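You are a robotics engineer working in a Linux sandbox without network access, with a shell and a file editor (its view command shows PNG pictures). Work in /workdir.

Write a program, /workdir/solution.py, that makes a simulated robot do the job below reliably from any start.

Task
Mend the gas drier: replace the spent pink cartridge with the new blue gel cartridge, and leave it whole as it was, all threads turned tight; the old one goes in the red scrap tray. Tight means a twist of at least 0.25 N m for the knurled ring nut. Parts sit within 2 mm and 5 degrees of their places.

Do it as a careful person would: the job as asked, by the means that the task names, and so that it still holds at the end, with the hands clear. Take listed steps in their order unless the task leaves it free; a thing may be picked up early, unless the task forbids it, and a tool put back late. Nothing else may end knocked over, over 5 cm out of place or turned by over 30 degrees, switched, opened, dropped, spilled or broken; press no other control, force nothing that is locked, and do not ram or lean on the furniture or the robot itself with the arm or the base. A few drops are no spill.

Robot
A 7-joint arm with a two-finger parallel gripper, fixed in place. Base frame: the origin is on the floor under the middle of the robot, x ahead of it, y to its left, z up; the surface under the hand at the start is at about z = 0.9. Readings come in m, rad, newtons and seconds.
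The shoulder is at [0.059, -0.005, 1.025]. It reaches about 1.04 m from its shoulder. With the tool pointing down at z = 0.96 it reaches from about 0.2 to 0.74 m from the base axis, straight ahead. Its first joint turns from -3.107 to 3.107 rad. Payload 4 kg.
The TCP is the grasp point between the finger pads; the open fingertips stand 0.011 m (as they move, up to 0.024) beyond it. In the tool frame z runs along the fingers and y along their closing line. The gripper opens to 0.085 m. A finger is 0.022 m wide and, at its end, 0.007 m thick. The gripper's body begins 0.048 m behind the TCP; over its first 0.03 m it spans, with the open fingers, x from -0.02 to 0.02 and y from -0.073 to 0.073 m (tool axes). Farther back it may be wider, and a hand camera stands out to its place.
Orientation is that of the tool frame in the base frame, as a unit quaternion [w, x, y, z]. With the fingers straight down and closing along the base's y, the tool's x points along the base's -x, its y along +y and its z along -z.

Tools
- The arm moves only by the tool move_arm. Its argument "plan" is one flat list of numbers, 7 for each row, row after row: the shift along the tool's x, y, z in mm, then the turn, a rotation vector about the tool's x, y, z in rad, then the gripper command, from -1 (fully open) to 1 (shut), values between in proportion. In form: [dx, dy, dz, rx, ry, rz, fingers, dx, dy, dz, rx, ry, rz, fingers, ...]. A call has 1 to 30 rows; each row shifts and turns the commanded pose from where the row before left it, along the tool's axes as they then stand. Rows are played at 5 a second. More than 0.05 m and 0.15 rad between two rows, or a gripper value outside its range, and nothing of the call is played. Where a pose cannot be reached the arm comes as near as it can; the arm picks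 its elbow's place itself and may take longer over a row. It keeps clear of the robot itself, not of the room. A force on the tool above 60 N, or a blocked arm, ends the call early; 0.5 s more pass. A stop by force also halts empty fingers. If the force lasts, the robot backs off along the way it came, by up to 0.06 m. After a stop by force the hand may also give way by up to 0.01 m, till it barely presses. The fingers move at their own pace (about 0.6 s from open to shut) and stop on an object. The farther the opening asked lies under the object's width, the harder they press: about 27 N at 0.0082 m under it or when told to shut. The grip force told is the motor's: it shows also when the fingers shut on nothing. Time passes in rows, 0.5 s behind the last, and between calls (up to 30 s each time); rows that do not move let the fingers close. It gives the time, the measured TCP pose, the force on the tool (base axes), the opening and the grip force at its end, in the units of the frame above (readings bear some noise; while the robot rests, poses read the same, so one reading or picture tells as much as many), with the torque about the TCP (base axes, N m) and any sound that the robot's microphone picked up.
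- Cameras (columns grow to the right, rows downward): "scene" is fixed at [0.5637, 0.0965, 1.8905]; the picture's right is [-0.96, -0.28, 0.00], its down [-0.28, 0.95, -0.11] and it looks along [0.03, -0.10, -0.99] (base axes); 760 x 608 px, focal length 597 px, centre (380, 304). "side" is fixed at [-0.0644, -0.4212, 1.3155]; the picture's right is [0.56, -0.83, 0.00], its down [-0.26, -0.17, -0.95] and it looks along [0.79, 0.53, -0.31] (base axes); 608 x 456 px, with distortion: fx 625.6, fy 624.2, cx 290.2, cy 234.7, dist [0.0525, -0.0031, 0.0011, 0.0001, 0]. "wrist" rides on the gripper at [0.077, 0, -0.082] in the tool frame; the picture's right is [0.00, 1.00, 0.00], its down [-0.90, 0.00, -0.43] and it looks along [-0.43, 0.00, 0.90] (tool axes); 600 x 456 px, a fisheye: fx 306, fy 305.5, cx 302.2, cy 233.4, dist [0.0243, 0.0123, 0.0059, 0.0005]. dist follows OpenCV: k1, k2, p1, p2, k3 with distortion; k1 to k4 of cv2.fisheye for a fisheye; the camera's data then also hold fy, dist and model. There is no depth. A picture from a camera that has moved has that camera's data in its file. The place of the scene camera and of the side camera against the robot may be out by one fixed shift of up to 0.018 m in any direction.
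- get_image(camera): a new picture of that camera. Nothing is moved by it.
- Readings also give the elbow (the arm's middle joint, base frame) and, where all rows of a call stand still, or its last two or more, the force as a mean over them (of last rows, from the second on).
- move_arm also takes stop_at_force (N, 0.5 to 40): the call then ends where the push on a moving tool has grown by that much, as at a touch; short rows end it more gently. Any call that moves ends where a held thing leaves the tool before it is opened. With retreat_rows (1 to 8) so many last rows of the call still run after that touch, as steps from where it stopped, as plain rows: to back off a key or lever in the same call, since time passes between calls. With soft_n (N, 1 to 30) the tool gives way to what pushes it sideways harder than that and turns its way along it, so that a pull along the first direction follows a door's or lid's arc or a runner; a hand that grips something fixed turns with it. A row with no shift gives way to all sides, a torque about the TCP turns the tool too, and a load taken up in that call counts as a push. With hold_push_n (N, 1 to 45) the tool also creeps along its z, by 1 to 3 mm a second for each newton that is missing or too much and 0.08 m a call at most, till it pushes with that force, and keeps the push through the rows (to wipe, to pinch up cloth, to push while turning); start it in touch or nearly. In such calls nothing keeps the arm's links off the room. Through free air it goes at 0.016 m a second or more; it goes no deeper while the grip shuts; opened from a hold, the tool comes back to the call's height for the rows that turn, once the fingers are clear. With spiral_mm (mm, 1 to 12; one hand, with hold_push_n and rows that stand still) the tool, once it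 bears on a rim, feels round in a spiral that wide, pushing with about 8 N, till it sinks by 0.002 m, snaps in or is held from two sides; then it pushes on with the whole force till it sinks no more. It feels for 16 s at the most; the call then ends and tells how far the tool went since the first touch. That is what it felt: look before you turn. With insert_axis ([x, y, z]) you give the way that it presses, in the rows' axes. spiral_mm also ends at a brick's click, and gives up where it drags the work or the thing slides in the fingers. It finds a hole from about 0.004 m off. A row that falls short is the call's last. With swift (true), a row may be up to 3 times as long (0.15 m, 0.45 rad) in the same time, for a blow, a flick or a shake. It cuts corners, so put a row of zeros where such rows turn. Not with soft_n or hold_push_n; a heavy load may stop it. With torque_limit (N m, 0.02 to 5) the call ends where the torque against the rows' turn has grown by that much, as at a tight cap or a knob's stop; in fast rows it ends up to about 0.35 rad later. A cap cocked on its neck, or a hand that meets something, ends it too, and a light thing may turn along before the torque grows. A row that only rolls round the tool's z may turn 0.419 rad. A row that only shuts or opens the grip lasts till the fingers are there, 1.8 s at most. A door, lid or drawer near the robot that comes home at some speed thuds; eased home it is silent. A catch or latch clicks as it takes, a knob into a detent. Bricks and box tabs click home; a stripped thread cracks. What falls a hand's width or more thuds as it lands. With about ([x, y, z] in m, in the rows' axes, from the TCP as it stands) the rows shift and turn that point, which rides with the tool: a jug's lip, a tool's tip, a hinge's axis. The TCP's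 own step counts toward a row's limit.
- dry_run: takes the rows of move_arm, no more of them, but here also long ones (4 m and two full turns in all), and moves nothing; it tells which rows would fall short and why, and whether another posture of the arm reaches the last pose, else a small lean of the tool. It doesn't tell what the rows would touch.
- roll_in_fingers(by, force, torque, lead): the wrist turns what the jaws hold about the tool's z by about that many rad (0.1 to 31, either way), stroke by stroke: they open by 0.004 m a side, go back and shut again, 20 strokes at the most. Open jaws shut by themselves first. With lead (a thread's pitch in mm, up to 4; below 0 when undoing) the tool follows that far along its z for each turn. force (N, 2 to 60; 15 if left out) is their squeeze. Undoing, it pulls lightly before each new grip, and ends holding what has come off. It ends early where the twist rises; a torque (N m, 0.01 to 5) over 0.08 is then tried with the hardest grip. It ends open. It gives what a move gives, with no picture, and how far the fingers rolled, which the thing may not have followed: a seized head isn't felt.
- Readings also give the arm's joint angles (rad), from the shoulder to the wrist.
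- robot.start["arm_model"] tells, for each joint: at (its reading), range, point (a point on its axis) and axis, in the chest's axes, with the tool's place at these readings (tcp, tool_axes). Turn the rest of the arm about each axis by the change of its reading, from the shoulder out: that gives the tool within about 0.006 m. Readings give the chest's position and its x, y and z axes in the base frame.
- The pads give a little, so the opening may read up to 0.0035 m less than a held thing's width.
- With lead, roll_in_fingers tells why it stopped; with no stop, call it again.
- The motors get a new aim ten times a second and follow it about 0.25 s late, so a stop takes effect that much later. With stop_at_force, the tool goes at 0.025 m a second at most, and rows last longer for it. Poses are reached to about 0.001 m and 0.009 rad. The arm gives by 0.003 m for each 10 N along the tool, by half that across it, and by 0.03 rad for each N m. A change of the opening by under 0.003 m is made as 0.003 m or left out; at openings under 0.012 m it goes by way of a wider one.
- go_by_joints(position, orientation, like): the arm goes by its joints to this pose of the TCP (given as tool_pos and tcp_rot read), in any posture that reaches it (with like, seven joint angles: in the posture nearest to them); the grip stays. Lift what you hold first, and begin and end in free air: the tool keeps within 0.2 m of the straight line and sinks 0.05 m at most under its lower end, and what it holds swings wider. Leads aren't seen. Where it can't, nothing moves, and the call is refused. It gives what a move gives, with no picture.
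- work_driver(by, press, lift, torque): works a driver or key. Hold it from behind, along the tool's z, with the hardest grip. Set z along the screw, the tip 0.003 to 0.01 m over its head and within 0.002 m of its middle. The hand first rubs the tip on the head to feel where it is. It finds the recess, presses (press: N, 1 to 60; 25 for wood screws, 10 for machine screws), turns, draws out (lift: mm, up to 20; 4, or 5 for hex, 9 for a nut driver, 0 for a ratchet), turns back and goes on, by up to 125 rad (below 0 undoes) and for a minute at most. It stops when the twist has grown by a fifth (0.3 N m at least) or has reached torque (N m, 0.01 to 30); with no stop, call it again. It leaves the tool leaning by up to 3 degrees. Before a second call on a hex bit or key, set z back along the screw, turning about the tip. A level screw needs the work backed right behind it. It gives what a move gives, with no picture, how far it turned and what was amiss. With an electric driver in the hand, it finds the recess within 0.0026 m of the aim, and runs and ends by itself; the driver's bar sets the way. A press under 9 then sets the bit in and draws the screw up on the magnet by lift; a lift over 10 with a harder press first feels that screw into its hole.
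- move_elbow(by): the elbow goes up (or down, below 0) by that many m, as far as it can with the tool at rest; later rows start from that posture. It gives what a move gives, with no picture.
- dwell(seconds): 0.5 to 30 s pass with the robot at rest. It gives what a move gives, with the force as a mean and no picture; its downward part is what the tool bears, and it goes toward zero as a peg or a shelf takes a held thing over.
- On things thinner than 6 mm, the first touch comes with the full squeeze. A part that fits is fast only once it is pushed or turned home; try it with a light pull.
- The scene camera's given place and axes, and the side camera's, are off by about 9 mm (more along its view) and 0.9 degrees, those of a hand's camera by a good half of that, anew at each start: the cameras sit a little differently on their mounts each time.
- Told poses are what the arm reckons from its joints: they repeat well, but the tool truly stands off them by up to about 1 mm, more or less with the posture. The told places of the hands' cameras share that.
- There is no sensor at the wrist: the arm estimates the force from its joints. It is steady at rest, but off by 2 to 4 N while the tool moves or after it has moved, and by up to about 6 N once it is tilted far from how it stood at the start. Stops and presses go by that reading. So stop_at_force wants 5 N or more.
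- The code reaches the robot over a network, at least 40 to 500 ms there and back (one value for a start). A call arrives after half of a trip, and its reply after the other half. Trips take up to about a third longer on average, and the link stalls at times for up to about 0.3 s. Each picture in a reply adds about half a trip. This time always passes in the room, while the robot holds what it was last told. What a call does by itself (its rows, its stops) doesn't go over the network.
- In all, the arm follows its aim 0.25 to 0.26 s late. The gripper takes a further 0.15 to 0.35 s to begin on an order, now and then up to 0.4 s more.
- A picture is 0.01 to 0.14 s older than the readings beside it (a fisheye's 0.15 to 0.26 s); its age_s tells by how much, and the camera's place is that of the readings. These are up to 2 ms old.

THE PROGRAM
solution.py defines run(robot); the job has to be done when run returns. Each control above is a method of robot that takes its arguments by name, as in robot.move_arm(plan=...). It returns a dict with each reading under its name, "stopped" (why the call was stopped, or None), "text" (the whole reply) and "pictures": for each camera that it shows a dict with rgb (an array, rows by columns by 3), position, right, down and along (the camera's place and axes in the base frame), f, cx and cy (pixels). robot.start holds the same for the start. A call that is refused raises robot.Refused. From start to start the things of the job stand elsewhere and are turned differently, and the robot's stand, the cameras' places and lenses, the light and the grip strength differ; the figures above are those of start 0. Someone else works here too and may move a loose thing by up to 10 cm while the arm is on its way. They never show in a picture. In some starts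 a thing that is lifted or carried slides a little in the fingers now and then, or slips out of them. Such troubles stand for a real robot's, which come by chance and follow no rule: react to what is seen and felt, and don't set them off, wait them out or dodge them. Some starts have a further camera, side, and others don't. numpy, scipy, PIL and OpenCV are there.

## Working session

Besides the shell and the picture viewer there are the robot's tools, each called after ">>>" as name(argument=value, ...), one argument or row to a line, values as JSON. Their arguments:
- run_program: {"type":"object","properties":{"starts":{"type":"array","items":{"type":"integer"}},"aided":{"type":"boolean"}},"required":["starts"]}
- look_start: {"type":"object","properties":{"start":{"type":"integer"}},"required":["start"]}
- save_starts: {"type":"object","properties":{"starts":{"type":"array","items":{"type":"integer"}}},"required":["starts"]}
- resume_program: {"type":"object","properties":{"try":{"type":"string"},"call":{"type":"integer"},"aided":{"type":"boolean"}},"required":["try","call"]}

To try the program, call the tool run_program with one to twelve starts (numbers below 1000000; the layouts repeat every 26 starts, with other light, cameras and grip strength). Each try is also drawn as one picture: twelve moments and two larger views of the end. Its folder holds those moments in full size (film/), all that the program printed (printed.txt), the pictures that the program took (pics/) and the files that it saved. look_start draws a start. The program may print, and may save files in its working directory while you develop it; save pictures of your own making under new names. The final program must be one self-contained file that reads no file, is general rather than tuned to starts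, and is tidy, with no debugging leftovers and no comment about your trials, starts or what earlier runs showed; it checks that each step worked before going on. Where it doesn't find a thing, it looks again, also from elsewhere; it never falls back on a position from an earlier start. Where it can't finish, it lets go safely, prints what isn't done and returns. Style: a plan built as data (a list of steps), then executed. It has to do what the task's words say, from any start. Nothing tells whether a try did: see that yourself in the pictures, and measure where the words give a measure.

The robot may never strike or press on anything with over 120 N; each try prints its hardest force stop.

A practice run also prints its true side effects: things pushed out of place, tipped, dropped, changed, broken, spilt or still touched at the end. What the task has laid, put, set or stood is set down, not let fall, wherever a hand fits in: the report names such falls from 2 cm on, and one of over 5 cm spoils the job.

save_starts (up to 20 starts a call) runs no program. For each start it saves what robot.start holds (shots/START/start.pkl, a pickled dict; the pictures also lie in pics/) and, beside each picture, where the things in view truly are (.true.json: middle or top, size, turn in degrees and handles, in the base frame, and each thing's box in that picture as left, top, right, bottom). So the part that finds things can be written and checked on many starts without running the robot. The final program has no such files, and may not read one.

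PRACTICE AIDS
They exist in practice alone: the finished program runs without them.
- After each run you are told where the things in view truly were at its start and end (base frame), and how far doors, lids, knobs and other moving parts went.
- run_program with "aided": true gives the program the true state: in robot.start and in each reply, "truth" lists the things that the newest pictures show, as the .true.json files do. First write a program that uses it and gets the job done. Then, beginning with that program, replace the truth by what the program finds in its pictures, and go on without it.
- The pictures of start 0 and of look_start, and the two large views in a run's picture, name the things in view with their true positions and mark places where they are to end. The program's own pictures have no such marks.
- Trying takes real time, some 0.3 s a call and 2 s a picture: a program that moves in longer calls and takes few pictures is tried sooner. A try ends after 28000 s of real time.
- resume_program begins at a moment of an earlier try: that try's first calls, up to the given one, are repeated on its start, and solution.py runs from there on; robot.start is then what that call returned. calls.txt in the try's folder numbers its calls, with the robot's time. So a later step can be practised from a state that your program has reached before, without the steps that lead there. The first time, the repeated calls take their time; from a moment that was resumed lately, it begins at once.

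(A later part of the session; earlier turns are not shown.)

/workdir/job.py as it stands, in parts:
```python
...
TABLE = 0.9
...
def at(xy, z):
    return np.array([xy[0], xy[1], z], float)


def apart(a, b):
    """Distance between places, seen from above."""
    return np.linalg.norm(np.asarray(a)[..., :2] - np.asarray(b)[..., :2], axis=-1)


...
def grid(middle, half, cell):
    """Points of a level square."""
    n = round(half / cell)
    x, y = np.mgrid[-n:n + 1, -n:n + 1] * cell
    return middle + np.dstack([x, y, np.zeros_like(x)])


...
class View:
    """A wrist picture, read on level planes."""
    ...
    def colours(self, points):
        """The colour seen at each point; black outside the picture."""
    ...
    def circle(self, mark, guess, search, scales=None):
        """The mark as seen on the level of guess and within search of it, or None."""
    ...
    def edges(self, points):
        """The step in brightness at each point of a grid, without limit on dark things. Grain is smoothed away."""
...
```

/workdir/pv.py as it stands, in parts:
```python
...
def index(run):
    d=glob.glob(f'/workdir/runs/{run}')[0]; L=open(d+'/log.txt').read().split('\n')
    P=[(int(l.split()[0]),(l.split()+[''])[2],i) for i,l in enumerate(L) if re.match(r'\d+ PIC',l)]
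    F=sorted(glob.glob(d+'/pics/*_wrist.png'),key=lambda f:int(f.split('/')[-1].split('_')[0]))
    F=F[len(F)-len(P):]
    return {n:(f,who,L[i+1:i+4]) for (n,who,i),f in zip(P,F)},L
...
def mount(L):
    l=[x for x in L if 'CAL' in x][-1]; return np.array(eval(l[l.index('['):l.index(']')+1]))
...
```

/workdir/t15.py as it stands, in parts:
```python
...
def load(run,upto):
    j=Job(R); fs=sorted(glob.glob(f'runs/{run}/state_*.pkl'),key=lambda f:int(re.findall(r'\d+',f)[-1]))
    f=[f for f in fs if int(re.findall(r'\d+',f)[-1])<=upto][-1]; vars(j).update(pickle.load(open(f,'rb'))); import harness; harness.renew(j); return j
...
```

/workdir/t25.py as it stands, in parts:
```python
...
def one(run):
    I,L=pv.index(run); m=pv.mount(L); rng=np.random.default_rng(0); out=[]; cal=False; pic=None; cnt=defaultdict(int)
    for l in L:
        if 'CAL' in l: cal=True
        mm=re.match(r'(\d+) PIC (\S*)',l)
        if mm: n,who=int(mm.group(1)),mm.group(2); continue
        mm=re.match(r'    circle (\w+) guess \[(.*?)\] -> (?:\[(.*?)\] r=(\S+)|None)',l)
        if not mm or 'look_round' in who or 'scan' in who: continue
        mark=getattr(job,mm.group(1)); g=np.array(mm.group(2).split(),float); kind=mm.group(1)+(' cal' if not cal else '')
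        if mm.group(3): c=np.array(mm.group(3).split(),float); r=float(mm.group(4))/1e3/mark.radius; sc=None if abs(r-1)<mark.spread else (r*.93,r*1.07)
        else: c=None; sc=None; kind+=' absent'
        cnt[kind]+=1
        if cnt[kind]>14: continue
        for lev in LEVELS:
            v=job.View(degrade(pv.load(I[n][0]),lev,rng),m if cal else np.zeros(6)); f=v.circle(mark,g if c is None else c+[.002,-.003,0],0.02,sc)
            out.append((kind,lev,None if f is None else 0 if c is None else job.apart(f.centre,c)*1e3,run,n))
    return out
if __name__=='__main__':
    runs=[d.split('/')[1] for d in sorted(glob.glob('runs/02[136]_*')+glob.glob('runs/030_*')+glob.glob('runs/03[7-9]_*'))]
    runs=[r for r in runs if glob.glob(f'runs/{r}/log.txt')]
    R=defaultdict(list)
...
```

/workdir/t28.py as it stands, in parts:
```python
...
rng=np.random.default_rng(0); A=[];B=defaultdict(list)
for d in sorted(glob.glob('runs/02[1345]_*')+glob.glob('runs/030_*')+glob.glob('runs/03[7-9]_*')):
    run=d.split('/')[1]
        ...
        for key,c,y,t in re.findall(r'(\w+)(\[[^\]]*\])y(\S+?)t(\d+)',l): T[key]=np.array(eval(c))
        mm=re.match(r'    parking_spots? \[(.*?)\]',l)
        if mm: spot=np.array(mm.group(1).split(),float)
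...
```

```bash
cd /workdir; sed -n 820,1220p job.py
```

```text
        if not self.see(part, 0.008) and wary:
            raise Setback("it is no longer there")
        foot = self.foot(part)
        arm.feel(at(foot, arm.pos[2]), 0.004)
        self.descend(foot[2] + part.grip)
        self.take(part, foot)
        self.lift()

    def lift(self):
        """Lift the held part, at first with a few light pulls that do not force it."""
        arm, part, z = self.arm, self.held, self.arm.pos[2] + 0.016
        if all(arm.feel(at(arm.pos, z), 0.002, force=9) for _ in range(3)):
            raise Stuck("it did not come away")
        self.forget(part)
        arm.rise(self.carry_height(part))

    def held_foot(self):
        pos, axes = self.arm.measured()
        return pos + axes @ self.hold

    def height_for(self, foot_z):
        """Height of the pads that puts the held part's foot at foot_z."""
        return foot_z - (self.arm.axes @ self.hold)[2]

    def check_hold(self, view):
        """Measure how the part sits in the fingers now, and tell whether that is still well."""
        part = self.held
        if not self.arm.holds(part.width):
            raise Setback("it slipped out of the fingers")
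        pos, axes = self.arm.measured()
        foot, lift = self.held_foot(), (part.mark_height - part.sag) * UP
        if seen := view.circle(part.mark, foot + lift, 0.015, (0.62 if part.mark is DOT else 0.8, 1.08)):
            now = view.eye + (seen.centre - view.eye) * self.held_radius / seen.radius - lift
            self.hold = (now - pos) @ axes
            return apart(now, foot) < 0.004 and pos[2] - now[2] < part.grip + part.slide
        return True

    def approach(self, foot, short):
        """Carry the part to just short of where it is to stand, so that the camera sees both."""
        arm, z = self.arm, self.carry_height(self.held)
        arm.rise(z)
        heading = self.stance(self.held, foot, arm.lean, short)[0]
        arm.travel(at(foot, z) - short * way(heading), heading, arm.lean, within=0.03)
        return self.look()

    def set_down(self, foot, hover):
        """Centre the held part over a place from a height of hover on, and lower it until it bears."""
        arm, part = self.arm, self.held
        arm.go(at(foot - arm.axes @ self.hold, arm.pos[2]), step=0.02)
        touched = arm.lower(self.height_for(foot[2] + hover))
        for _ in range(2):
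            error = at(foot - self.held_foot(), 0)
            if not touched and np.linalg.norm(error) > 0.0003:
                touched = arm.play(arm.pos + error, arm.heading, arm.lean, 0.002)
        touched = touched or arm.lower(self.height_for(foot[2] - part.leeway - 0.003), step=0.002)
        if not arm.holds(part.width):
            raise Setback("it slipped out of the fingers")
        return bool(touched)

    def release(self):
        arm = self.arm
        if arm.fingers > 0.9:
            arm.jaws(max(arm.reply["opening"], 0.036) + 0.016)
        self.held = None
        arm.adopt()
        arm.rise(TRAVEL)
        arm.jaws(arm.OPEN)
        arm.raise_elbow()

    def stand_at(self, foot):
        part = self.held
        if not self.set_down(foot, part.sag + 0.012):
            raise Setback("it found nothing to stand on")
        self.record(part, foot)
        self.release()

    def onto_table(self):
        for _ in range(TRIES):
            spot = self.parking_spots()[0]
            view = self.approach(spot, 0.1)
            self.check_hold(view)
            near = apart(self.cells, spot) < 0.04
            if view.edges(self.cells)[near].max() < 0.25:       # nothing there but shadows
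                return self.stand_at(spot)
            self.free &= ~near
        raise Unfinished("there is no room on the table")

    def into_tray(self):
        for short in (0.1, 0.16, 0.22):
            view = self.approach(self.tray.middle, short)
            self.check_hold(view)
            if self.note_tray(view):
                return self.stand_at(self.tray.middle)
        self.let_go()
        any(map(self.note_tray, self.scan("scrap tray", self.tray.middle)))

    def sight_drier(self):
        """Carry the part up to the drier and measure both. Tells whether the drier was seen."""
        for short in (0.07, 0.07, 0.15, 0.07):
            view = self.approach(at(self.drier, TABLE + self.held.seat), short)
            if not self.check_hold(view):
                raise Setback("it has shifted in the fingers")
            if self.see_drier(view) and short < 0.1:
                return True
            self.note_drier(view)
        return False

    def into_drier(self):
        part = self.held
        for aside in [(0, 0), (0, 0), (1, 0), (-1, 0), (0, 1), (0, -1)]:
            if not self.sight_drier():
                self.let_go()
                return self.seek_drier()
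            seat = at(self.drier, TABLE + part.seat) + 0.0015 * at(aside, 0)
            hover = self.crown()[1] - part.seat + part.sag + part.leeway + 0.003
            if self.set_down(seat, hover) and abs(self.held_foot()[2] - seat[2]) < part.leeway:
                self.record(part, seat)
                return self.release()
        raise Setback("it did not go home")

    def let_go(self):
        """Set down whatever is held, where it came from or on open table, and lift the open hand clear."""
        arm, part = self.arm, self.held
        if part and part not in [*self.stack, *self.places]:
            if arm.holds(part.width):
                spot = self.parking_spots()[0]
                arm.rise(self.carry_height(part))
                arm.travel(at(spot, arm.pos[2]), self.stance(part, spot, arm.lean)[0], arm.lean, within=0.03)
            self.record(part, at(arm.pos, TABLE))
        if part and arm.holds(part.width):
            arm.lower(TABLE + arm.TIP, step=0.003)
        self.release()

    def transfer(self, part, site):
        """Take a part from where it is and put it in its new place, until it is seen to stand there."""
        put, goal = {"table": (self.onto_table, lambda: self.parking_spots()[0]),
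                     "tray": (self.into_tray, lambda: self.tray.middle),
                     "drier": (self.into_drier, lambda: at(self.drier, TABLE + part.seat))}[site]
        self.shunned, setback = [], None
        for attempt in range(TRIES):
            try:
                if setback:
                    self.let_go()
                    self.overlook(self.arm.bearing(self.foot(part)))
                if isinstance(setback, Stuck) and BELL in self.stack:
                    self.undo_nut(0.5)
                ends = self.foot(part), goal()
                self.find(part, max(rad([25, 30, 35, 40, 15, 5]), key=lambda lean: min(
                    0.7, *(self.stance(part, foot, lean)[1] for foot in ends))))
                if self.site(part) == site and not setback:
                    return
                self.pick(part, wary=attempt == 0)
                put()
                setback = None
            except Setback as reason:
                print(f"{part.name}: {reason}")
                setback = reason
        raise Unfinished(f"the {part.name} could not be moved")

    # A part that has fallen

    def stand_up(self, part, guess):
        """Turn a fallen part, a quarter turn at a time, until it stands."""
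        for _ in range(2 * TRIES):
            self.record(part, at(guess, TABLE))
            views = self.look_round(guess, TRAVEL)
            if (foot := fit_standing(part, views, guess)) is not None:
                return self.record(part, foot)
            if not (lie := fit_lie(part, views, guess)):
                raise Setback("it is no longer there")
            if (abs(lie.axis[2]) if part.reversible else lie.axis[2]) > np.cos(rad(14)):
                return self.record(part, at(lie.centre, max(lie.centre[2] - part.height / 2, TABLE)))
            grip = self.best_grip(part, lie)
            guess = self.turn_over(part, grip) if grip else self.draw_clear(part, lie)
            self.overlook(self.arm.bearing(guess))
        raise Unfinished(f"the {part.name} could not be stood up")

    def best_grip(self, part, lie):
        """Of the grips that the hand has room for, the one that can leave the part nearest to upright."""
        arm, posts, rated = self.arm, self.posts(part), []
        bearing = arm.bearing(lie.centre)

        def above_centre(tilt, lean):
            """How far the pads have to be over its centre, for the fingertips and the palm to be clear."""
            low = (part.width * abs(np.sin(tilt)) + part.height * abs(np.cos(tilt))) / 2
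            tip = arm.TIP * np.cos(lean) + arm.HALF_FINGER * abs(np.sin(lean))
            return max(tip + 0.003 - low, low - 0.035, 0)

        for axis in [lie.axis, -lie.axis] if part.reversible else [lie.axis]:
            tilt = np.arccos(axis[2])
            square = QUARTER * round(tilt / QUARTER)
            tilt = square if abs(tilt - square) < rad(14) else tilt
            headings = np.arange(24) * rad(15) if tilt == np.pi else [direction(axis)]
            shifts = [0, 0.015, 0.028, -0.015] if part.reversible else [0]
            for heading, shift, final_tilt, final_lean in product(headings, shifts, np.arange(3) * QUARTER,
                                                                  rad([60, 45, 25, 0])):
                turn, heading = tilt - final_tilt, bearing + wrap(heading - bearing)
                lean = final_lean - turn
                if rad(-35) < lean < rad(61):
                    first, last = above_centre(tilt, lean), above_centre(final_tilt, final_lean)
                    pos = (lie.centre + shift * axis + first * UP
                           + max(last - first * np.cos(turn), 0) * (np.cos(turn) * UP + np.sin(turn) * way(heading)))
                    merit = self.merit(part, pos, heading, lean, posts, part.width + 0.014)
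                    if merit > 0.1:
                        rated.append((merit - final_tilt, Grip(pos, heading, lean, final_lean, final_tilt)))
        return max(rated, key=lambda item: item[0])[1] if rated else None

    def turn_over(self, part, grip):
        """Take a fallen part and set it on open table as the grip allows. Returns that place."""
        arm = self.arm
        arm.travel(at(grip.pos, TRAVEL), grip.heading, grip.lean)
        arm.jaws(part.width + 0.014)
        self.descend(grip.pos[2])
        arm.jaws(0)
        if not arm.holds(part.width):
            raise Setback("the fingers missed it")
        self.held = part
        self.lift()
        posts = self.posts(part) + [0, 0, 0.02, 0]      # widened, as the part may land a little off
        leans = [grip.final_lean, rad(-30)] if grip.final_tilt else [grip.final_lean]
        choices = [(spot, arm.bearing(spot) + rad(aside)) for spot in self.parking_spots()
                   for aside in [*range(0, -130, -10), *range(10, 130, 10)]]
        spot, heading = max(choices, key=lambda choice: min(0.8, *(
            self.merit(part, choice[0] + 0.025 * UP, choice[1], lean, posts, part.width + 0.02) for lean in leans)))
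        arm.travel(at(spot, arm.pos[2]), heading, grip.final_lean, within=0.03)
        self.record(part, spot)
        if not arm.lower(TABLE + 0.075):
            arm.lower(TABLE + 0.015, step=0.002)
        self.release()
        return spot

    def draw_clear(self, part, lie):
        """Draw a lying part towards open room, with the shut fingertips on its back. Returns where to."""
        arm, posts = self.arm, self.posts(part)
        along, bearing = direction(lie.axis), arm.bearing(lie.centre)

        def prospect(side):
            """The best grip from above at any place that the part can get to on that side."""
            merits = [-99]
            for centre in lie.centre + np.outer([0.02, 0.04, 0.06], side):
                body = centre + np.outer([-0.35, 0, 0.35], part.height * lie.axis)
                if (apart(body[:, None], posts) - posts[:, 2]).min() < part.width / 2 - 0.004:
                    break
                merits += [self.merit(part, centre + 0.007 * UP, bearing + wrap(heading - bearing), 0.0, posts,
                                      part.width + 0.014) for heading in (along, along + np.pi)]
            return max(merits)

        side = max((way(along + k * QUARTER) for k in (1, -1, 0, 2)), key=prospect)
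        poses = product(bearing + rad(np.arange(-90, 91, 30)), rad([0, 15, 30]))
        back = lie.centre + 0.035 * UP
        heading, lean = max(poses, key=lambda pose: min(0.7, self.merit(part, back, *pose, posts, 0)))
        arm.travel(at(lie.centre - 0.002 * side - 0.015 * np.sin(lean) * way(heading), TRAVEL), heading, lean)
        arm.jaws(0)
        if arm.lower(lie.centre[2] + arm.TIP):
            arm.feel(arm.pos + 0.035 * side - 0.001 * UP, 0.004, force=15)
        arm.rise(TRAVEL)
        self.release()
        return lie.centre + 0.02 * side

    # The ring nut

    def reach_nut(self):
        """Bring the open fingers down round the nut. Returns the headings that a stroke runs between.

        They lie as far to the side as the arm reaches, so that the wrist stays well bent.
        """
        arm = self.arm
        for attempt in range(TRIES):
            def ease(heading):
                return min(0.15, *(arm.ease(at(self.drier, z), heading - turn, NUT_LEAN)
                                   for z in (TABLE + NUT_GRIP, TRAVEL) for turn in (0, STROKE)))
            high = max(arm.bearing(self.drier) - rad(np.arange(45, 10, -5)), key=ease)
            arm.travel(at(self.drier, TRAVEL + 0.005 * attempt), high - STROKE / 2, NUT_LEAN)
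            if self.see_drier(self.look()):
                break
            self.seek_drier()
        else:
            raise Unfinished("the drier was not seen from close by")
        arm.go(at(self.drier, TRAVEL), step=0.01)
        if arm.lower(self.nut_point()[2]):
            raise Setback("the hand met something on the way to the nut")
        return high - STROKE, high

    def nut_point(self):
        return at(self.drier, TABLE + NUT_GRIP + PITCH * np.clip(self.undone / (2 * np.pi), 0, THREAD_TURNS))

    def grip_nut(self, heading):
        self.arm.go(self.nut_point(), heading, NUT_LEAN)
        self.arm.raise_elbow()
        self.arm.jaws(0)
        if not self.arm.holds(NUT_WIDTH):
            raise Setback("the fingers missed the nut")

    def turn_hand(self, by):
        """Turn the hand about the nut, following its thread. Returns the twist read."""
        arm = self.arm
        self.undone += by * arm.holds(NUT_WIDTH)
        if arm.play(self.nut_point(), arm.heading + by, NUT_LEAN, 0.01) or arm.miss() > 0.005:
            raise Setback("the hand could not follow the nut")
        return arm.reply["wrist_torque"][2]

    def ungrip_nut(self):
        self.arm.jaws(NUT_WIDTH + 0.016)
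        self.arm.adopt()

    def work_nut(self, strokes):
        """Reach for the nut and make the strokes, starting afresh after a setback."""
        for _ in range(TRIES):
            try:
                strokes(*self.reach_nut())
                return self.release()
            except Setback as reason:
                print(f"ring nut: {reason}")
                self.release()
                self.overlook(self.arm.bearing(self.drier))
        raise Unfinished("the ring nut could not be turned")

    def undo_nut(self, turns=THREAD_TURNS + 0.3):
        goal = self.undone + 2 * np.pi * turns

        def strokes(low, _):
            while self.undone < goal:
                self.grip_nut(low)
                self.turn_hand(STROKE)
                self.ungrip_nut()

        self.work_nut(strokes)

    def tighten_nut(self):
        """Turn the nut on in steps until it is tight in two strokes running.

        The twist is counted from what was read at the same place in the last few free strokes, the first
        of them made with open fingers. Where it grows, the steps become small.
        """
        self.undone = 2 * np.pi * THREAD_TURNS
        coarse, fine, longest = STROKE / 4, STROKE / 16, rad(20)

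        def strokes(_, high):
            self.arm.go(self.nut_point(), high, NUT_LEAN)
            free = [[(coarse * (k + 1), self.turn_hand(-coarse)) for k in range(4)]]
            twist, tight = 0.0, 0
            while tight < 2:
                if self.undone < -3 * np.pi:
                    raise Unfinished("the ring nut does not get tight")
                self.grip_nut(high)
                step, turned, strained, readings = fine if twist > TIGHT / 2 else coarse, 0.0, 0.0, []
                while turned < STROKE - fine / 2 and strained < longest:
                    turned += step
                    readings.append((turned, self.turn_hand(-step)))
                    twist = readings[-1][1] - np.median([np.interp(turned, *np.transpose(r)) for r in free[-3:]])
                    strained = longest if twist > TIGHT else strained + step if twist > TIGHT / 2 else 0.0
                    step = fine if strained else step
                self.ungrip_nut()
                if strained < longest:
                    free.append(readings)
                    tight = 0
                else:
                    tight = tight + 1 if turned < STROKE / 2 else 1
            print(f"ring nut: {THREAD_TURNS - self.undone / (2 * np.pi):.2f} turns on, twist {twist:.2f} N m")

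        self.work_nut(strokes)
        if self.undone > 2.5 * np.pi:
            raise Unfinished("the ring nut binds before it is home")

    def withdraw(self):
        """See that the cap is in its place under the bell, and take the hand away."""
        if not self.see_drier(self.look()):
            self.seek_drier()
        self.arm.rise(TABLE + 0.25)


PLAN = [
    ("look over the table", Job.survey),
    ("undo the ring nut", Job.undo_nut),
    ("take off the bell and the nut", Job.transfer, BELL, "table"),
    ("take off the dust cap", Job.transfer, CAP, "table"),
    ("put the spent cartridge in the scrap tray", Job.transfer, OLD, "tray"),
    ("put the new cartridge in the drier", Job.transfer, NEW, "drier"),
    ("put the dust cap back", Job.transfer, CAP, "drier"),
    ("put the bell and the nut back", Job.transfer, BELL, "drier"),
    ("turn the ring nut tight", Job.tighten_nut),
    ("take the hand away", Job.withdraw),
]


def run(robot):
    job = Job(robot)
    for number, (words, step, *arguments) in enumerate(PLAN):
        try:
            step(job, *arguments)
        except (Unfinished, Setback, robot.Refused) as reason:
            print(f"Stopped: {reason}. Not done: " + "; ".join(step[0] for step in PLAN[number:]))
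            try:
                job.let_go()
            except (Unfinished, Setback, robot.Refused) as reason:
                print(f"The hand is not clear: {reason}")
            return
        print(f"Done: {words}")
```

```bash
cd /workdir; cat > t30.py <<'EOF'
from t25 import *
from job import *
rng=np.random.default_rng(0); tiles=[]; A=[]
for d in sorted(glob.glob('runs/02[1345]_*')+glob.glob('runs/030_*')+glob.glob('runs/03[7-9]_*')):
    run=d.split('/')[1]
    if not glob.glob(d+'/log.txt'): continue
    I,L=pv.index(run); m=pv.mount(L); spot=None
    for l in L:
        mm=re.match(r'    parking_spots? \[(.*?)\]',l)
        if mm: spot=np.array(mm.group(1).split(),float)
        mm=re.match(r'(\d+) PIC (\S*)',l)
        if mm and 'onto_table' in mm.group(2):
            cells=grid(at(spot,TABLE),.35,.002)
            v=View(pv.load(I[int(mm.group(1))][0]),m); e=v.edges(cells)
            vals=[e[apart(cells,spot)<r].max() for r in (.025,.03,.035,.04)]; A.append(vals)
            if vals[-1]>.2:
                print(run,mm.group(1),np.round(vals,2))
                g=grid(at(spot,TABLE),.15,.001); im=v.colours(g).astype(np.uint8)[::-1,::-1].copy()
                cv2.circle(im,(150,150),40,(0,255,0),1); cv2.putText(im,run,(3,15),0,.5,(255,0,0),1); tiles.append(im)
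print(np.sort(np.array(A),axis=0)[-8:].round(2))
while len(tiles)%3: tiles.append(tiles[0]*0)
cv2.imwrite('v/m.png',np.vstack([np.hstack(tiles[i:i+3]) for i in range(0,len(tiles),3)])[...,::-1])
EOF
python t30.py job 0
```

```text
025_start12 269 [0.18 0.22  inf  inf]
025_start13 160 [0.08 0.09 0.16 0.68]
025_start25 170 [inf inf inf inf]
030_start10 160 [inf inf inf inf]
030_start20 217 [0.22 0.29  inf  inf]
030_start25 178 [inf inf inf inf]
[[0.03 0.06 0.1  0.1 ]
 [0.07 0.09 0.1  0.11]
 [0.08 0.1  0.16 0.68]
 [0.18 0.22  inf  inf]
 [0.22 0.29  inf  inf]
 [ inf  inf  inf  inf]
 [ inf  inf  inf  inf]
 [ inf  inf  inf  inf]]
```

View /workdir/v/m.png

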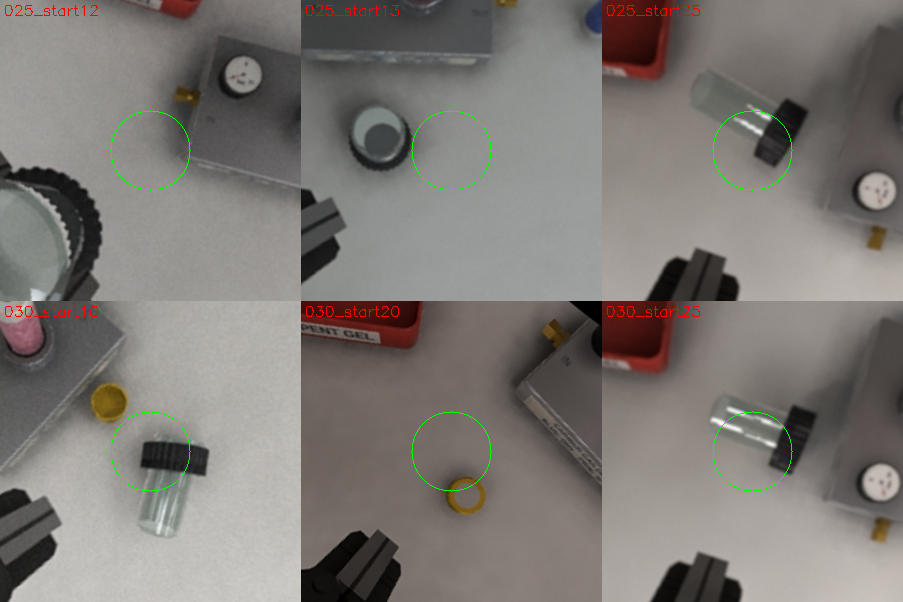

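```bash
cd /workdir; sed -i 's/\[near\].max() < 0.25:       # nothing there but shadows/[near].max() < 0.2:        # nothing there but shadows/' job.py; grep -n "nothing there but" job.py; awk 'length>120' job.py; python -m pyflakes job.py 2>/dev/null; python -c "import job"; cp job.py job_v5.py; cp job.py solution.py
```

```text
902:            if view.edges(self.cells)[near].max() < 0.2:        # nothing there but shadows
```

>>> run_program(
  starts=[206,348,327,396,306,302,312,313,393,382],
)

```text
start 206: the program ran to its end; ended at 992 s after 551 calls; force stops 0; side effects: none; picture: runs/042_start206/film.png
truly, at the start (base frame, m): gas drier base middle [0.681, -0.113, 0.926], turned -88.0 degrees; blue gel cartridge middle [0.546, -0.36, 0.942], turned 26.0 degrees; dust cap middle [0.682, -0.133, 1.02], turned -88.0 degrees; guard bell middle [0.682, -0.133, 0.993], turned -88.0 degrees; knurled ring nut middle [0.682, -0.133, 0.948], turned -88.0 degrees; spent pink cartridge middle [0.682, -0.133, 0.978], turned -88.0 degrees; scrap top [0.565, 0.115, 0.904], turned -119.0 degrees; red scrap tray middle [0.565, 0.115, 0.917], turned -119.0 degrees
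truly, at the end (base frame, m): gas drier base middle [0.681, -0.113, 0.926], turned -88.0 degrees; blue gel cartridge middle [0.682, -0.133, 0.978], turned 50.0 degrees; dust cap middle [0.682, -0.134, 1.02], turned -89.0 degrees; guard bell middle [0.682, -0.133, 0.993], turned -127.0 degrees; knurled ring nut middle [0.682, -0.133, 0.948], turned -37.0 degrees; spent pink cartridge middle [0.566, 0.114, 0.946], turned -83.0 degrees; scrap top [0.565, 0.115, 0.904], turned -119.0 degrees; leaflet middle [0.976, -0.024, 1.033], turned -75.0 degrees; red scrap tray middle [0.565, 0.115, 0.917], turned -119.0 degrees
Done: look over the table
Done: undo the ring nut
Done: take off the bell and the nut
Done: take off the dust cap
Done: put the spent cartridge in the scrap tray
Done: put the new cartridge in the drier
Done: put the dust cap back
Done: put the bell and the nut back
ring nut: 3.14 turns on, twist 0.72 N m
Done: turn the ring nut tight
Done: take the hand away

start 348: the program ran to its end; ended at 929 s after 541 calls; force stops 0; side effects: none; picture: runs/042_start348/film.png
truly, at the start (base frame, m): gas drier base middle [0.534, -0.191, 0.926], turned -43.0 degrees; blue gel cartridge middle [0.652, -0.346, 0.942], turned 88.0 degrees; dust cap middle [0.548, -0.204, 1.02], turned -43.0 degrees; guard bell middle [0.548, -0.204, 0.993], turned -43.0 degrees; knurled ring nut middle [0.548, -0.204, 0.948], turned -43.0 degrees; spent pink cartridge middle [0.548, -0.204, 0.978], turned -43.0 degrees; scrap top [0.624, 0.082, 0.904], turned -103.0 degrees
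truly, at the end (base frame, m): gas drier base middle [0.535, -0.188, 0.926], turned -41.0 degrees; blue gel cartridge middle [0.55, -0.202, 0.978], turned 97.0 degrees; dust cap middle [0.551, -0.201, 1.02], turned -40.0 degrees; guard bell middle [0.55, -0.202, 0.993], turned -116.0 degrees; knurled ring nut middle [0.55, -0.201, 0.948], turned -19.0 degrees; spent pink cartridge middle [0.625, 0.083, 0.946], turned -21.0 degrees; scrap top [0.624, 0.082, 0.904], turned -103.0 degrees; leaflet middle [0.865, -0.121, 1.033], turned -84.0 degrees; red scrap tray middle [0.624, 0.082, 0.917], turned -103.0 degrees
Done: look over the table
Done: undo the ring nut
Done: take off the bell and the nut
Done: take off the dust cap
Done: put the spent cartridge in the scrap tray
Done: put the new cartridge in the drier
Done: put the dust cap back
Done: put the bell and the nut back
ring nut: 2.99 turns on, twist 0.71 N m
Done: turn the ring nut tight
Done: take the hand away

start 327: the program ran to its end; ended at 1367 s after 621 calls; force stops 0; side effects: none; picture: runs/042_start327/film.png
truly, at the start (base frame, m): gas drier base middle [0.324, -0.358, 0.926], turned -158.0 degrees; blue gel cartridge middle [0.349, -0.583, 0.942], turned 98.0 degrees; dust cap middle [0.305, -0.366, 1.02], turned -158.0 degrees; guard bell middle [0.305, -0.366, 0.993], turned -158.0 degrees; knurled ring nut middle [0.305, -0.366, 0.948], turned -158.0 degrees; spent pink cartridge middle [0.305, -0.366, 0.978], turned -158.0 degrees; scrap top [0.574, -0.275, 0.904], turned -119.0 degrees; red scrap tray middle [0.574, -0.275, 0.917], turned -119.0 degrees
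truly, at the end (base frame, m): gas drier base middle [0.325, -0.357, 0.926], turned -159.0 degrees; blue gel cartridge middle [0.306, -0.364, 0.978], turned 79.0 degrees; dust cap middle [0.306, -0.365, 1.02], turned -82.0 degrees; guard bell middle [0.306, -0.365, 0.993], turned -60.0 degrees; knurled ring nut middle [0.307, -0.364, 0.948], turned 47.0 degrees; spent pink cartridge middle [0.573, -0.276, 0.946], turned -120.0 degrees; scrap top [0.574, -0.275, 0.904], turned -119.0 degrees; red scrap tray middle [0.574, -0.275, 0.917], turned -119.0 degrees
Done: look over the table
Done: undo the ring nut
Done: take off the bell and the nut
dust cap: it slipped out of the fingers
Done: take off the dust cap
Done: put the spent cartridge in the scrap tray
Done: put the new cartridge in the drier
Done: put the dust cap back
Done: put the bell and the nut back
ring nut: 3.16 turns on, twist 0.87 N m
Done: turn the ring nut tight
Done: take the hand away

start 396: the program ran to its end; ended at 937 s after 544 calls; force stops 0; side effects: none; picture: runs/042_start396/film.png
truly, at the start (base frame, m): gas drier base middle [0.561, -0.12, 0.926], turned -88.0 degrees; blue gel cartridge middle [0.641, -0.328, 0.942], turned -45.0 degrees; dust cap middle [0.562, -0.14, 1.02], turned -88.0 degrees; guard bell middle [0.562, -0.14, 0.993], turned -88.0 degrees; knurled ring nut middle [0.562, -0.14, 0.948], turned -88.0 degrees; spent pink cartridge middle [0.562, -0.14, 0.978], turned -88.0 degrees; scrap top [0.702, 0.116, 0.904], turned -70.0 degrees
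truly, at the end (base frame, m): gas drier base middle [0.564, -0.118, 0.926], turned -92.0 degrees; blue gel cartridge middle [0.562, -0.138, 0.978], turned -34.0 degrees; dust cap middle [0.563, -0.137, 1.02], turned -98.0 degrees; guard bell middle [0.563, -0.138, 0.993], turned -152.0 degrees; knurled ring nut middle [0.563, -0.138, 0.948], turned -20.0 degrees; spent pink cartridge middle [0.702, 0.116, 0.946], turned -62.0 degrees; scrap top [0.702, 0.116, 0.904], turned -70.0 degrees; red scrap tray middle [0.702, 0.116, 0.917], turned -70.0 degrees; leaflet middle [0.964, -0.049, 1.033], turned -79.0 degrees
Done: look over the table
Done: undo the ring nut
Done: take off the bell and the nut
Done: take off the dust cap
Done: put the spent cartridge in the scrap tray
Done: put the new cartridge in the drier
Done: put the dust cap back
Done: put the bell and the nut back
ring nut: 3.20 turns on, twist 0.81 N m
Done: turn the ring nut tight
Done: take the hand away

start 306: the program ran to its end; ended at 1041 s after 523 calls; force stops 0; side effects: none; picture: runs/042_start306/film.png
truly, at the start (base frame, m): gas drier base middle [0.518, -0.158, 0.926], turned -136.0 degrees; blue gel cartridge middle [0.659, -0.338, 0.942], turned -13.0 degrees; dust cap middle [0.504, -0.172, 1.02], turned -136.0 degrees; guard bell middle [0.503, -0.172, 0.993], turned -136.0 degrees; knurled ring nut middle [0.503, -0.172, 0.948], turned -136.0 degrees; spent pink cartridge middle [0.503, -0.172, 0.978], turned -136.0 degrees; scrap top [0.649, 0.114, 0.904], turned -97.0 degrees
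truly, at the end (base frame, m): gas drier base middle [0.518, -0.155, 0.926], turned -137.0 degrees; blue gel cartridge middle [0.503, -0.169, 0.978], turned -6.0 degrees; dust cap middle [0.503, -0.169, 1.02], turned -138.0 degrees; guard bell middle [0.503, -0.169, 0.993], turned -143.0 degrees; knurled ring nut middle [0.503, -0.169, 0.948], turned -35.0 degrees; spent pink cartridge middle [0.649, 0.113, 0.946], turned -104.0 degrees; scrap top [0.649, 0.114, 0.904], turned -97.0 degrees; red scrap tray middle [0.649, 0.114, 0.917], turned -97.0 degrees
Done: look over the table
Done: undo the ring nut
Done: take off the bell and the nut
Done: take off the dust cap
Done: put the spent cartridge in the scrap tray
Done: put the new cartridge in the drier
Done: put the dust cap back
Done: put the bell and the nut back
ring nut: 2.98 turns on, twist 0.55 N m
Done: turn the ring nut tight
Done: take the hand away

start 302: the program ran to its end; ended at 1168 s after 555 calls; force stops 0; side effects: none; picture: runs/042_start302/film.png
truly, at the start (base frame, m): gas drier base middle [0.671, -0.162, 0.926], turned -80.0 degrees; blue gel cartridge middle [0.477, -0.125, 0.942], turned -73.0 degrees; dust cap middle [0.674, -0.181, 1.02], turned -80.0 degrees; guard bell middle [0.674, -0.181, 0.993], turned -80.0 degrees; knurled ring nut middle [0.674, -0.181, 0.948], turned -80.0 degrees; spent pink cartridge middle [0.674, -0.181, 0.978], turned -80.0 degrees; scrap top [0.56, 0.096, 0.904], turned -63.0 degrees
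truly, at the end (base frame, m): gas drier base middle [0.672, -0.16, 0.926], turned -80.0 degrees; blue gel cartridge middle [0.676, -0.18, 0.978], turned -43.0 degrees; dust cap middle [0.676, -0.18, 1.02], turned -75.0 degrees; guard bell middle [0.676, -0.181, 0.993], turned -76.0 degrees; knurled ring nut middle [0.675, -0.18, 0.948], turned 20.0 degrees; spent pink cartridge middle [0.559, 0.098, 0.946], turned -73.0 degrees; leaflet middle [0.907, -0.261, 1.033], turned -79.0 degrees; red scrap tray middle [0.56, 0.096, 0.917], turned -63.0 degrees
Done: look over the table
Done: undo the ring nut
Done: take off the bell and the nut
Done: take off the dust cap
Done: put the spent cartridge in the scrap tray
Done: put the new cartridge in the drier
Done: put the dust cap back
Done: put the bell and the nut back
ring nut: 3.07 turns on, twist 0.65 N m
Done: turn the ring nut tight
Done: take the hand away

start 312: the program ran to its end; ended at 918 s after 533 calls; force stops 0; side effects: none; picture: runs/042_start312/film.png
truly, at the start (base frame, m): gas drier base middle [0.588, 0.004, 0.926], turned -90.0 degrees; blue gel cartridge middle [0.553, -0.29, 0.942], turned -1.0 degrees; dust cap middle [0.588, -0.016, 1.02], turned -90.0 degrees; guard bell middle [0.588, -0.016, 0.993], turned -90.0 degrees; knurled ring nut middle [0.588, -0.016, 0.948], turned -90.0 degrees; spent pink cartridge middle [0.588, -0.016, 0.978], turned -90.0 degrees; scrap top [0.658, 0.242, 0.904], turned -108.0 degrees
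truly, at the end (base frame, m): gas drier base middle [0.588, 0.005, 0.926], turned -90.0 degrees; blue gel cartridge middle [0.588, -0.015, 0.978], turned 36.0 degrees; dust cap middle [0.588, -0.016, 1.02], turned -92.0 degrees; guard bell middle [0.588, -0.016, 0.993], turned -24.0 degrees; knurled ring nut middle [0.588, -0.015, 0.948], turned 73.0 degrees; spent pink cartridge middle [0.659, 0.243, 0.946], turned -62.0 degrees; scrap top [0.658, 0.242, 0.904], turned -108.0 degrees; red scrap tray middle [0.658, 0.242, 0.917], turned -108.0 degrees; leaflet middle [0.916, -0.036, 1.033], turned -99.0 degrees
Done: look over the table
Done: undo the ring nut
Done: take off the bell and the nut
Done: take off the dust cap
Done: put the spent cartridge in the scrap tray
Done: put the new cartridge in the drier
Done: put the dust cap back
Done: put the bell and the nut back
ring nut: 3.13 turns on, twist 0.60 N m
Done: turn the ring nut tight
Done: take the hand away

start 313: the program ran to its end; ended at 1013 s after 559 calls; force stops 0; side effects: none; picture: runs/042_start313/film.png
truly, at the start (base frame, m): gas drier base middle [0.483, -0.426, 0.926], turned -162.0 degrees; blue gel cartridge middle [0.318, -0.636, 0.942], turned 105.0 degrees; dust cap middle [0.464, -0.433, 1.02], turned -162.0 degrees; guard bell middle [0.464, -0.433, 0.993], turned -162.0 degrees; knurled ring nut middle [0.464, -0.433, 0.948], turned -162.0 degrees; spent pink cartridge middle [0.464, -0.433, 0.978], turned -162.0 degrees; scrap top [0.703, -0.195, 0.904], turned -132.0 degrees
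truly, at the end (base frame, m): gas drier base middle [0.484, -0.424, 0.926], turned -162.0 degrees; blue gel cartridge middle [0.465, -0.43, 0.978], turned 126.0 degrees; dust cap middle [0.465, -0.43, 1.02], turned -169.0 degrees; guard bell middle [0.465, -0.431, 0.993], turned -177.0 degrees; knurled ring nut middle [0.465, -0.43, 0.948], turned -66.0 degrees; spent pink cartridge middle [0.701, -0.195, 0.946], turned -135.0 degrees; scrap top [0.703, -0.195, 0.904], turned -132.0 degrees; leaflet middle [0.685, -0.593, 1.033], turned -136.0 degrees; red scrap tray middle [0.703, -0.195, 0.917], turned -132.0 degrees
Done: look over the table
Done: undo the ring nut
Done: take off the bell and the nut
Done: take off the dust cap
Done: put the spent cartridge in the scrap tray
Done: put the new cartridge in the drier
Done: put the dust cap back
bell with nut: the arm was stopped (stopped in row 5: the held thing left the tool; the commanded pose is now the measured one)
Done: put the bell and the nut back
ring nut: 3.01 turns on, twist 1.07 N m
Done: turn the ring nut tight
Done: take the hand away

start 393: the program ran to its end; ended at 1047 s after 576 calls; force stops 0; side effects: none; picture: runs/042_start393/film.png
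truly, at the start (base frame, m): gas drier base middle [0.627, -0.247, 0.926], turned -104.0 degrees; blue gel cartridge middle [0.507, -0.39, 0.942], turned -104.0 degrees; dust cap middle [0.622, -0.266, 1.02], turned -104.0 degrees; guard bell middle [0.622, -0.266, 0.993], turned -104.0 degrees; knurled ring nut middle [0.622, -0.266, 0.948], turned -104.0 degrees; spent pink cartridge middle [0.622, -0.266, 0.978], turned -104.0 degrees; scrap top [0.749, 0.033, 0.904], turned -96.0 degrees
truly, at the end (base frame, m): gas drier base middle [0.627, -0.244, 0.926], turned -104.0 degrees; blue gel cartridge middle [0.622, -0.263, 0.978], turned -88.0 degrees; dust cap middle [0.622, -0.263, 1.02], turned -104.0 degrees; guard bell middle [0.622, -0.264, 0.993], turned -166.0 degrees; knurled ring nut middle [0.622, -0.263, 0.948], turned -75.0 degrees; spent pink cartridge middle [0.75, 0.034, 0.946], turned -76.0 degrees; scrap top [0.749, 0.033, 0.904], turned -96.0 degrees; leaflet middle [0.978, -0.231, 1.033], turned -95.0 degrees; red scrap tray middle [0.749, 0.033, 0.917], turned -96.0 degrees
Done: look over the table
Done: undo the ring nut
Done: take off the bell and the nut
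Done: take off the dust cap
Done: put the spent cartridge in the scrap tray
Done: put the new cartridge in the drier
Done: put the dust cap back
Done: put the bell and the nut back
ring nut: 3.13 turns on, twist 0.65 N m
Done: turn the ring nut tight
Done: take the hand away

start 382: the program ran to its end; ended at 1032 s after 560 calls; force stops 0; side effects: none; picture: runs/042_start382/film.png
truly, at the start (base frame, m): gas drier base middle [0.508, 0.042, 0.926], turned -115.0 degrees; blue gel cartridge middle [0.812, 0.012, 0.942], turned -146.0 degrees; dust cap middle [0.499, 0.024, 1.02], turned -115.0 degrees; guard bell middle [0.499, 0.024, 0.993], turned -115.0 degrees; knurled ring nut middle [0.499, 0.024, 0.948], turned -115.0 degrees; spent pink cartridge middle [0.499, 0.024, 0.978], turned -115.0 degrees; scrap top [0.582, 0.316, 0.904], turned -112.0 degrees
truly, at the end (base frame, m): gas drier base middle [0.506, 0.043, 0.926], turned -116.0 degrees; blue gel cartridge middle [0.498, 0.025, 0.978], turned -175.0 degrees; dust cap middle [0.498, 0.025, 1.02], turned -141.0 degrees; guard bell middle [0.497, 0.024, 0.993], turned -2.0 degrees; knurled ring nut middle [0.498, 0.025, 0.948], turned 111.0 degrees; spent pink cartridge middle [0.582, 0.316, 0.946], turned -77.0 degrees; scrap top [0.582, 0.316, 0.904], turned -112.0 degrees; red scrap tray middle [0.582, 0.316, 0.917], turned -112.0 degrees
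Done: look over the table
Done: undo the ring nut
Done: take off the bell and the nut
Done: take off the dust cap
Done: put the spent cartridge in the scrap tray
Done: put the new cartridge in the drier
Done: put the dust cap back
Done: put the bell and the nut back
ring nut: 3.13 turns on, twist 0.73 N m
Done: turn the ring nut tight
Done: take the hand away
```

View /workdir/runs/042_start313/film.png

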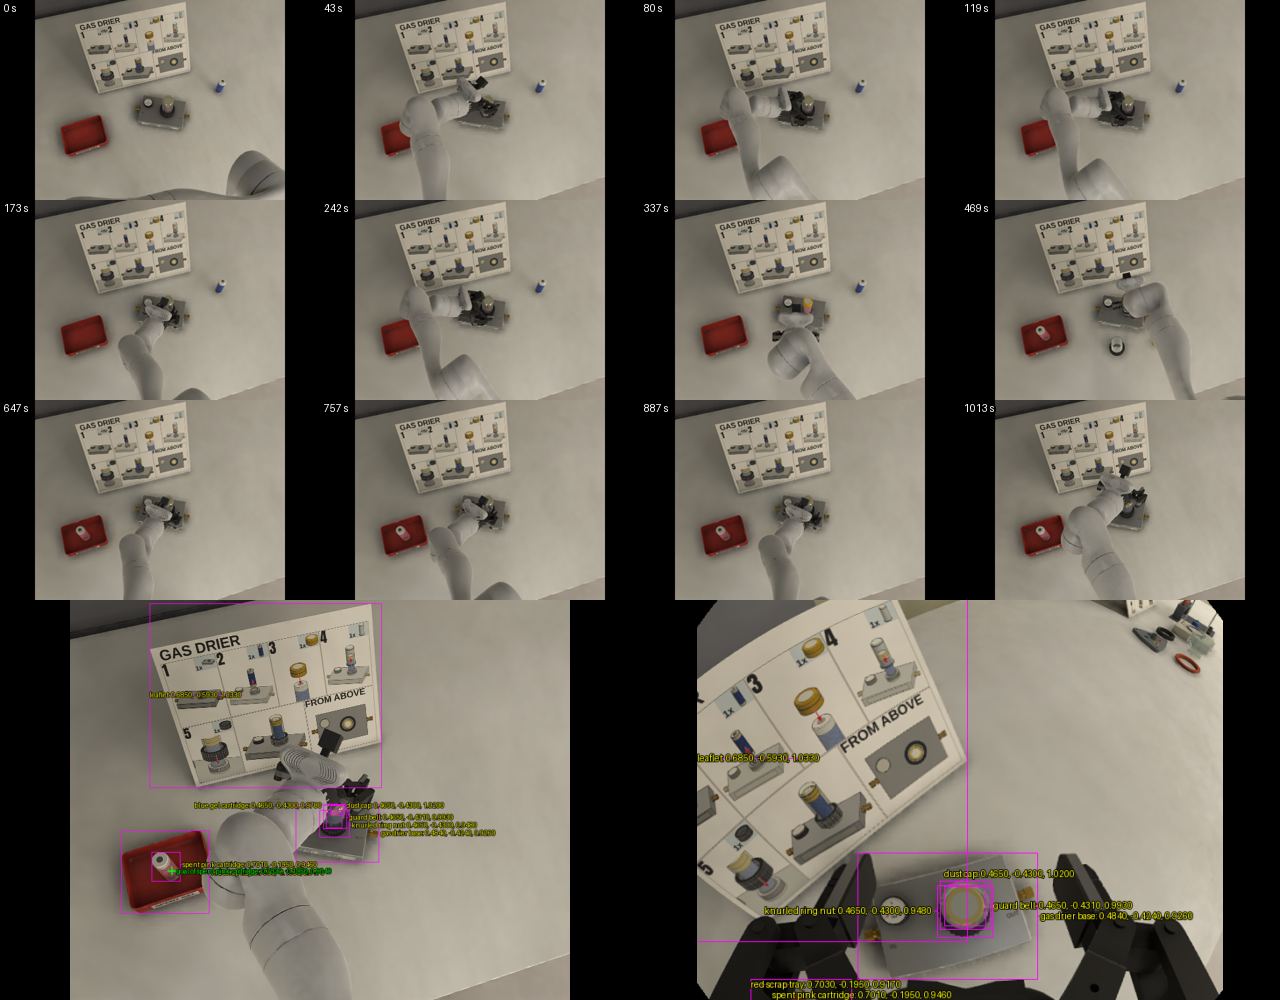

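```bash
cd /workdir; ls runs/042_start313 runs/042_start313/pics | head -80; grep -n -i "stopped" runs/042_start313/calls.txt | head -20; head -5 runs/042_start313/calls.txt
```

```text
runs/042_start313:
calls.txt
film
film.png
pics
printed.txt
solution.py

runs/042_start313/pics:
000_scene.json
000_scene.png
000_side.json
000_side.png
000_wrist.json
000_wrist.png
005_wrist.json
005_wrist.png
008_wrist.json
008_wrist.png
011_wrist.json
011_wrist.png
013_wrist.json
013_wrist.png
016_wrist.json
016_wrist.png
018_wrist.json
018_wrist.png
023_wrist.json
023_wrist.png
025_wrist.json
025_wrist.png
185_wrist.json
185_wrist.png
189_wrist.json
189_wrist.png
197_wrist.json
197_wrist.png
211_wrist.json
211_wrist.png
213_wrist.json
213_wrist.png
217_wrist.json
217_wrist.png
222_wrist.json
222_wrist.png
226_wrist.json
226_wrist.png
239_wrist.json
239_wrist.png
241_wrist.json
241_wrist.png
246_wrist.json
246_wrist.png
250_wrist.json
250_wrist.png
254_wrist.json
254_wrist.png
265_wrist.json
265_wrist.png
267_wrist.json
267_wrist.png
272_wrist.json
272_wrist.png
276_wrist.json
276_wrist.png
280_wrist.json
280_wrist.png
292_wrist.json
292_wrist.png
294_wrist.json
294_wrist.png
299_wrist.json
299_wrist.png
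303_wrist.json
303_wrist.png
307_wrist.json
307_wrist.png
319_wrist.json
319_wrist.png
321_wrist.json
1 0.8 s move_arm
2 2.5 s move_arm
3 11.0 s go_by_joints
4 11.2 s get_image
5 13.0 s move_arm
```

```bash
cd /workdir; python - <<'EOF'
import cv2,glob,numpy as np,os
def sheet(run,lo,hi):
    fs=[f for f in sorted(glob.glob(f'runs/{run}/pics/*_wrist.png')) if lo<=int(os.path.basename(f)[:3])<=hi]
    print(run,[os.path.basename(f)[:3] for f in fs])
    T=[]
    for f in fs[:12]:
        im=cv2.resize(cv2.imread(f),None,fx=.4,fy=.4,interpolation=cv2.INTER_AREA); cv2.putText(im,run[-3:]+':'+os.path.basename(f)[:3],(3,15),0,.5,(0,0,255),1); T.append(im)
    while len(T)%6: T.append(T[0]*0)
    return np.vstack([np.hstack(T[i:i+6]) for i in range(0,len(T),6)])
cv2.imwrite('v/m.png',np.vstack([sheet('042_start313',320,400),sheet('042_start327',215,300)]))
EOF
```

```text
042_start313 ['321', '325', '338', '342', '350', '361', '364']
042_start327 ['215', '218', '222', '226', '231', '242', '245', '247', '249', '251', '253', '256', '258', '278', '280', '282']
```

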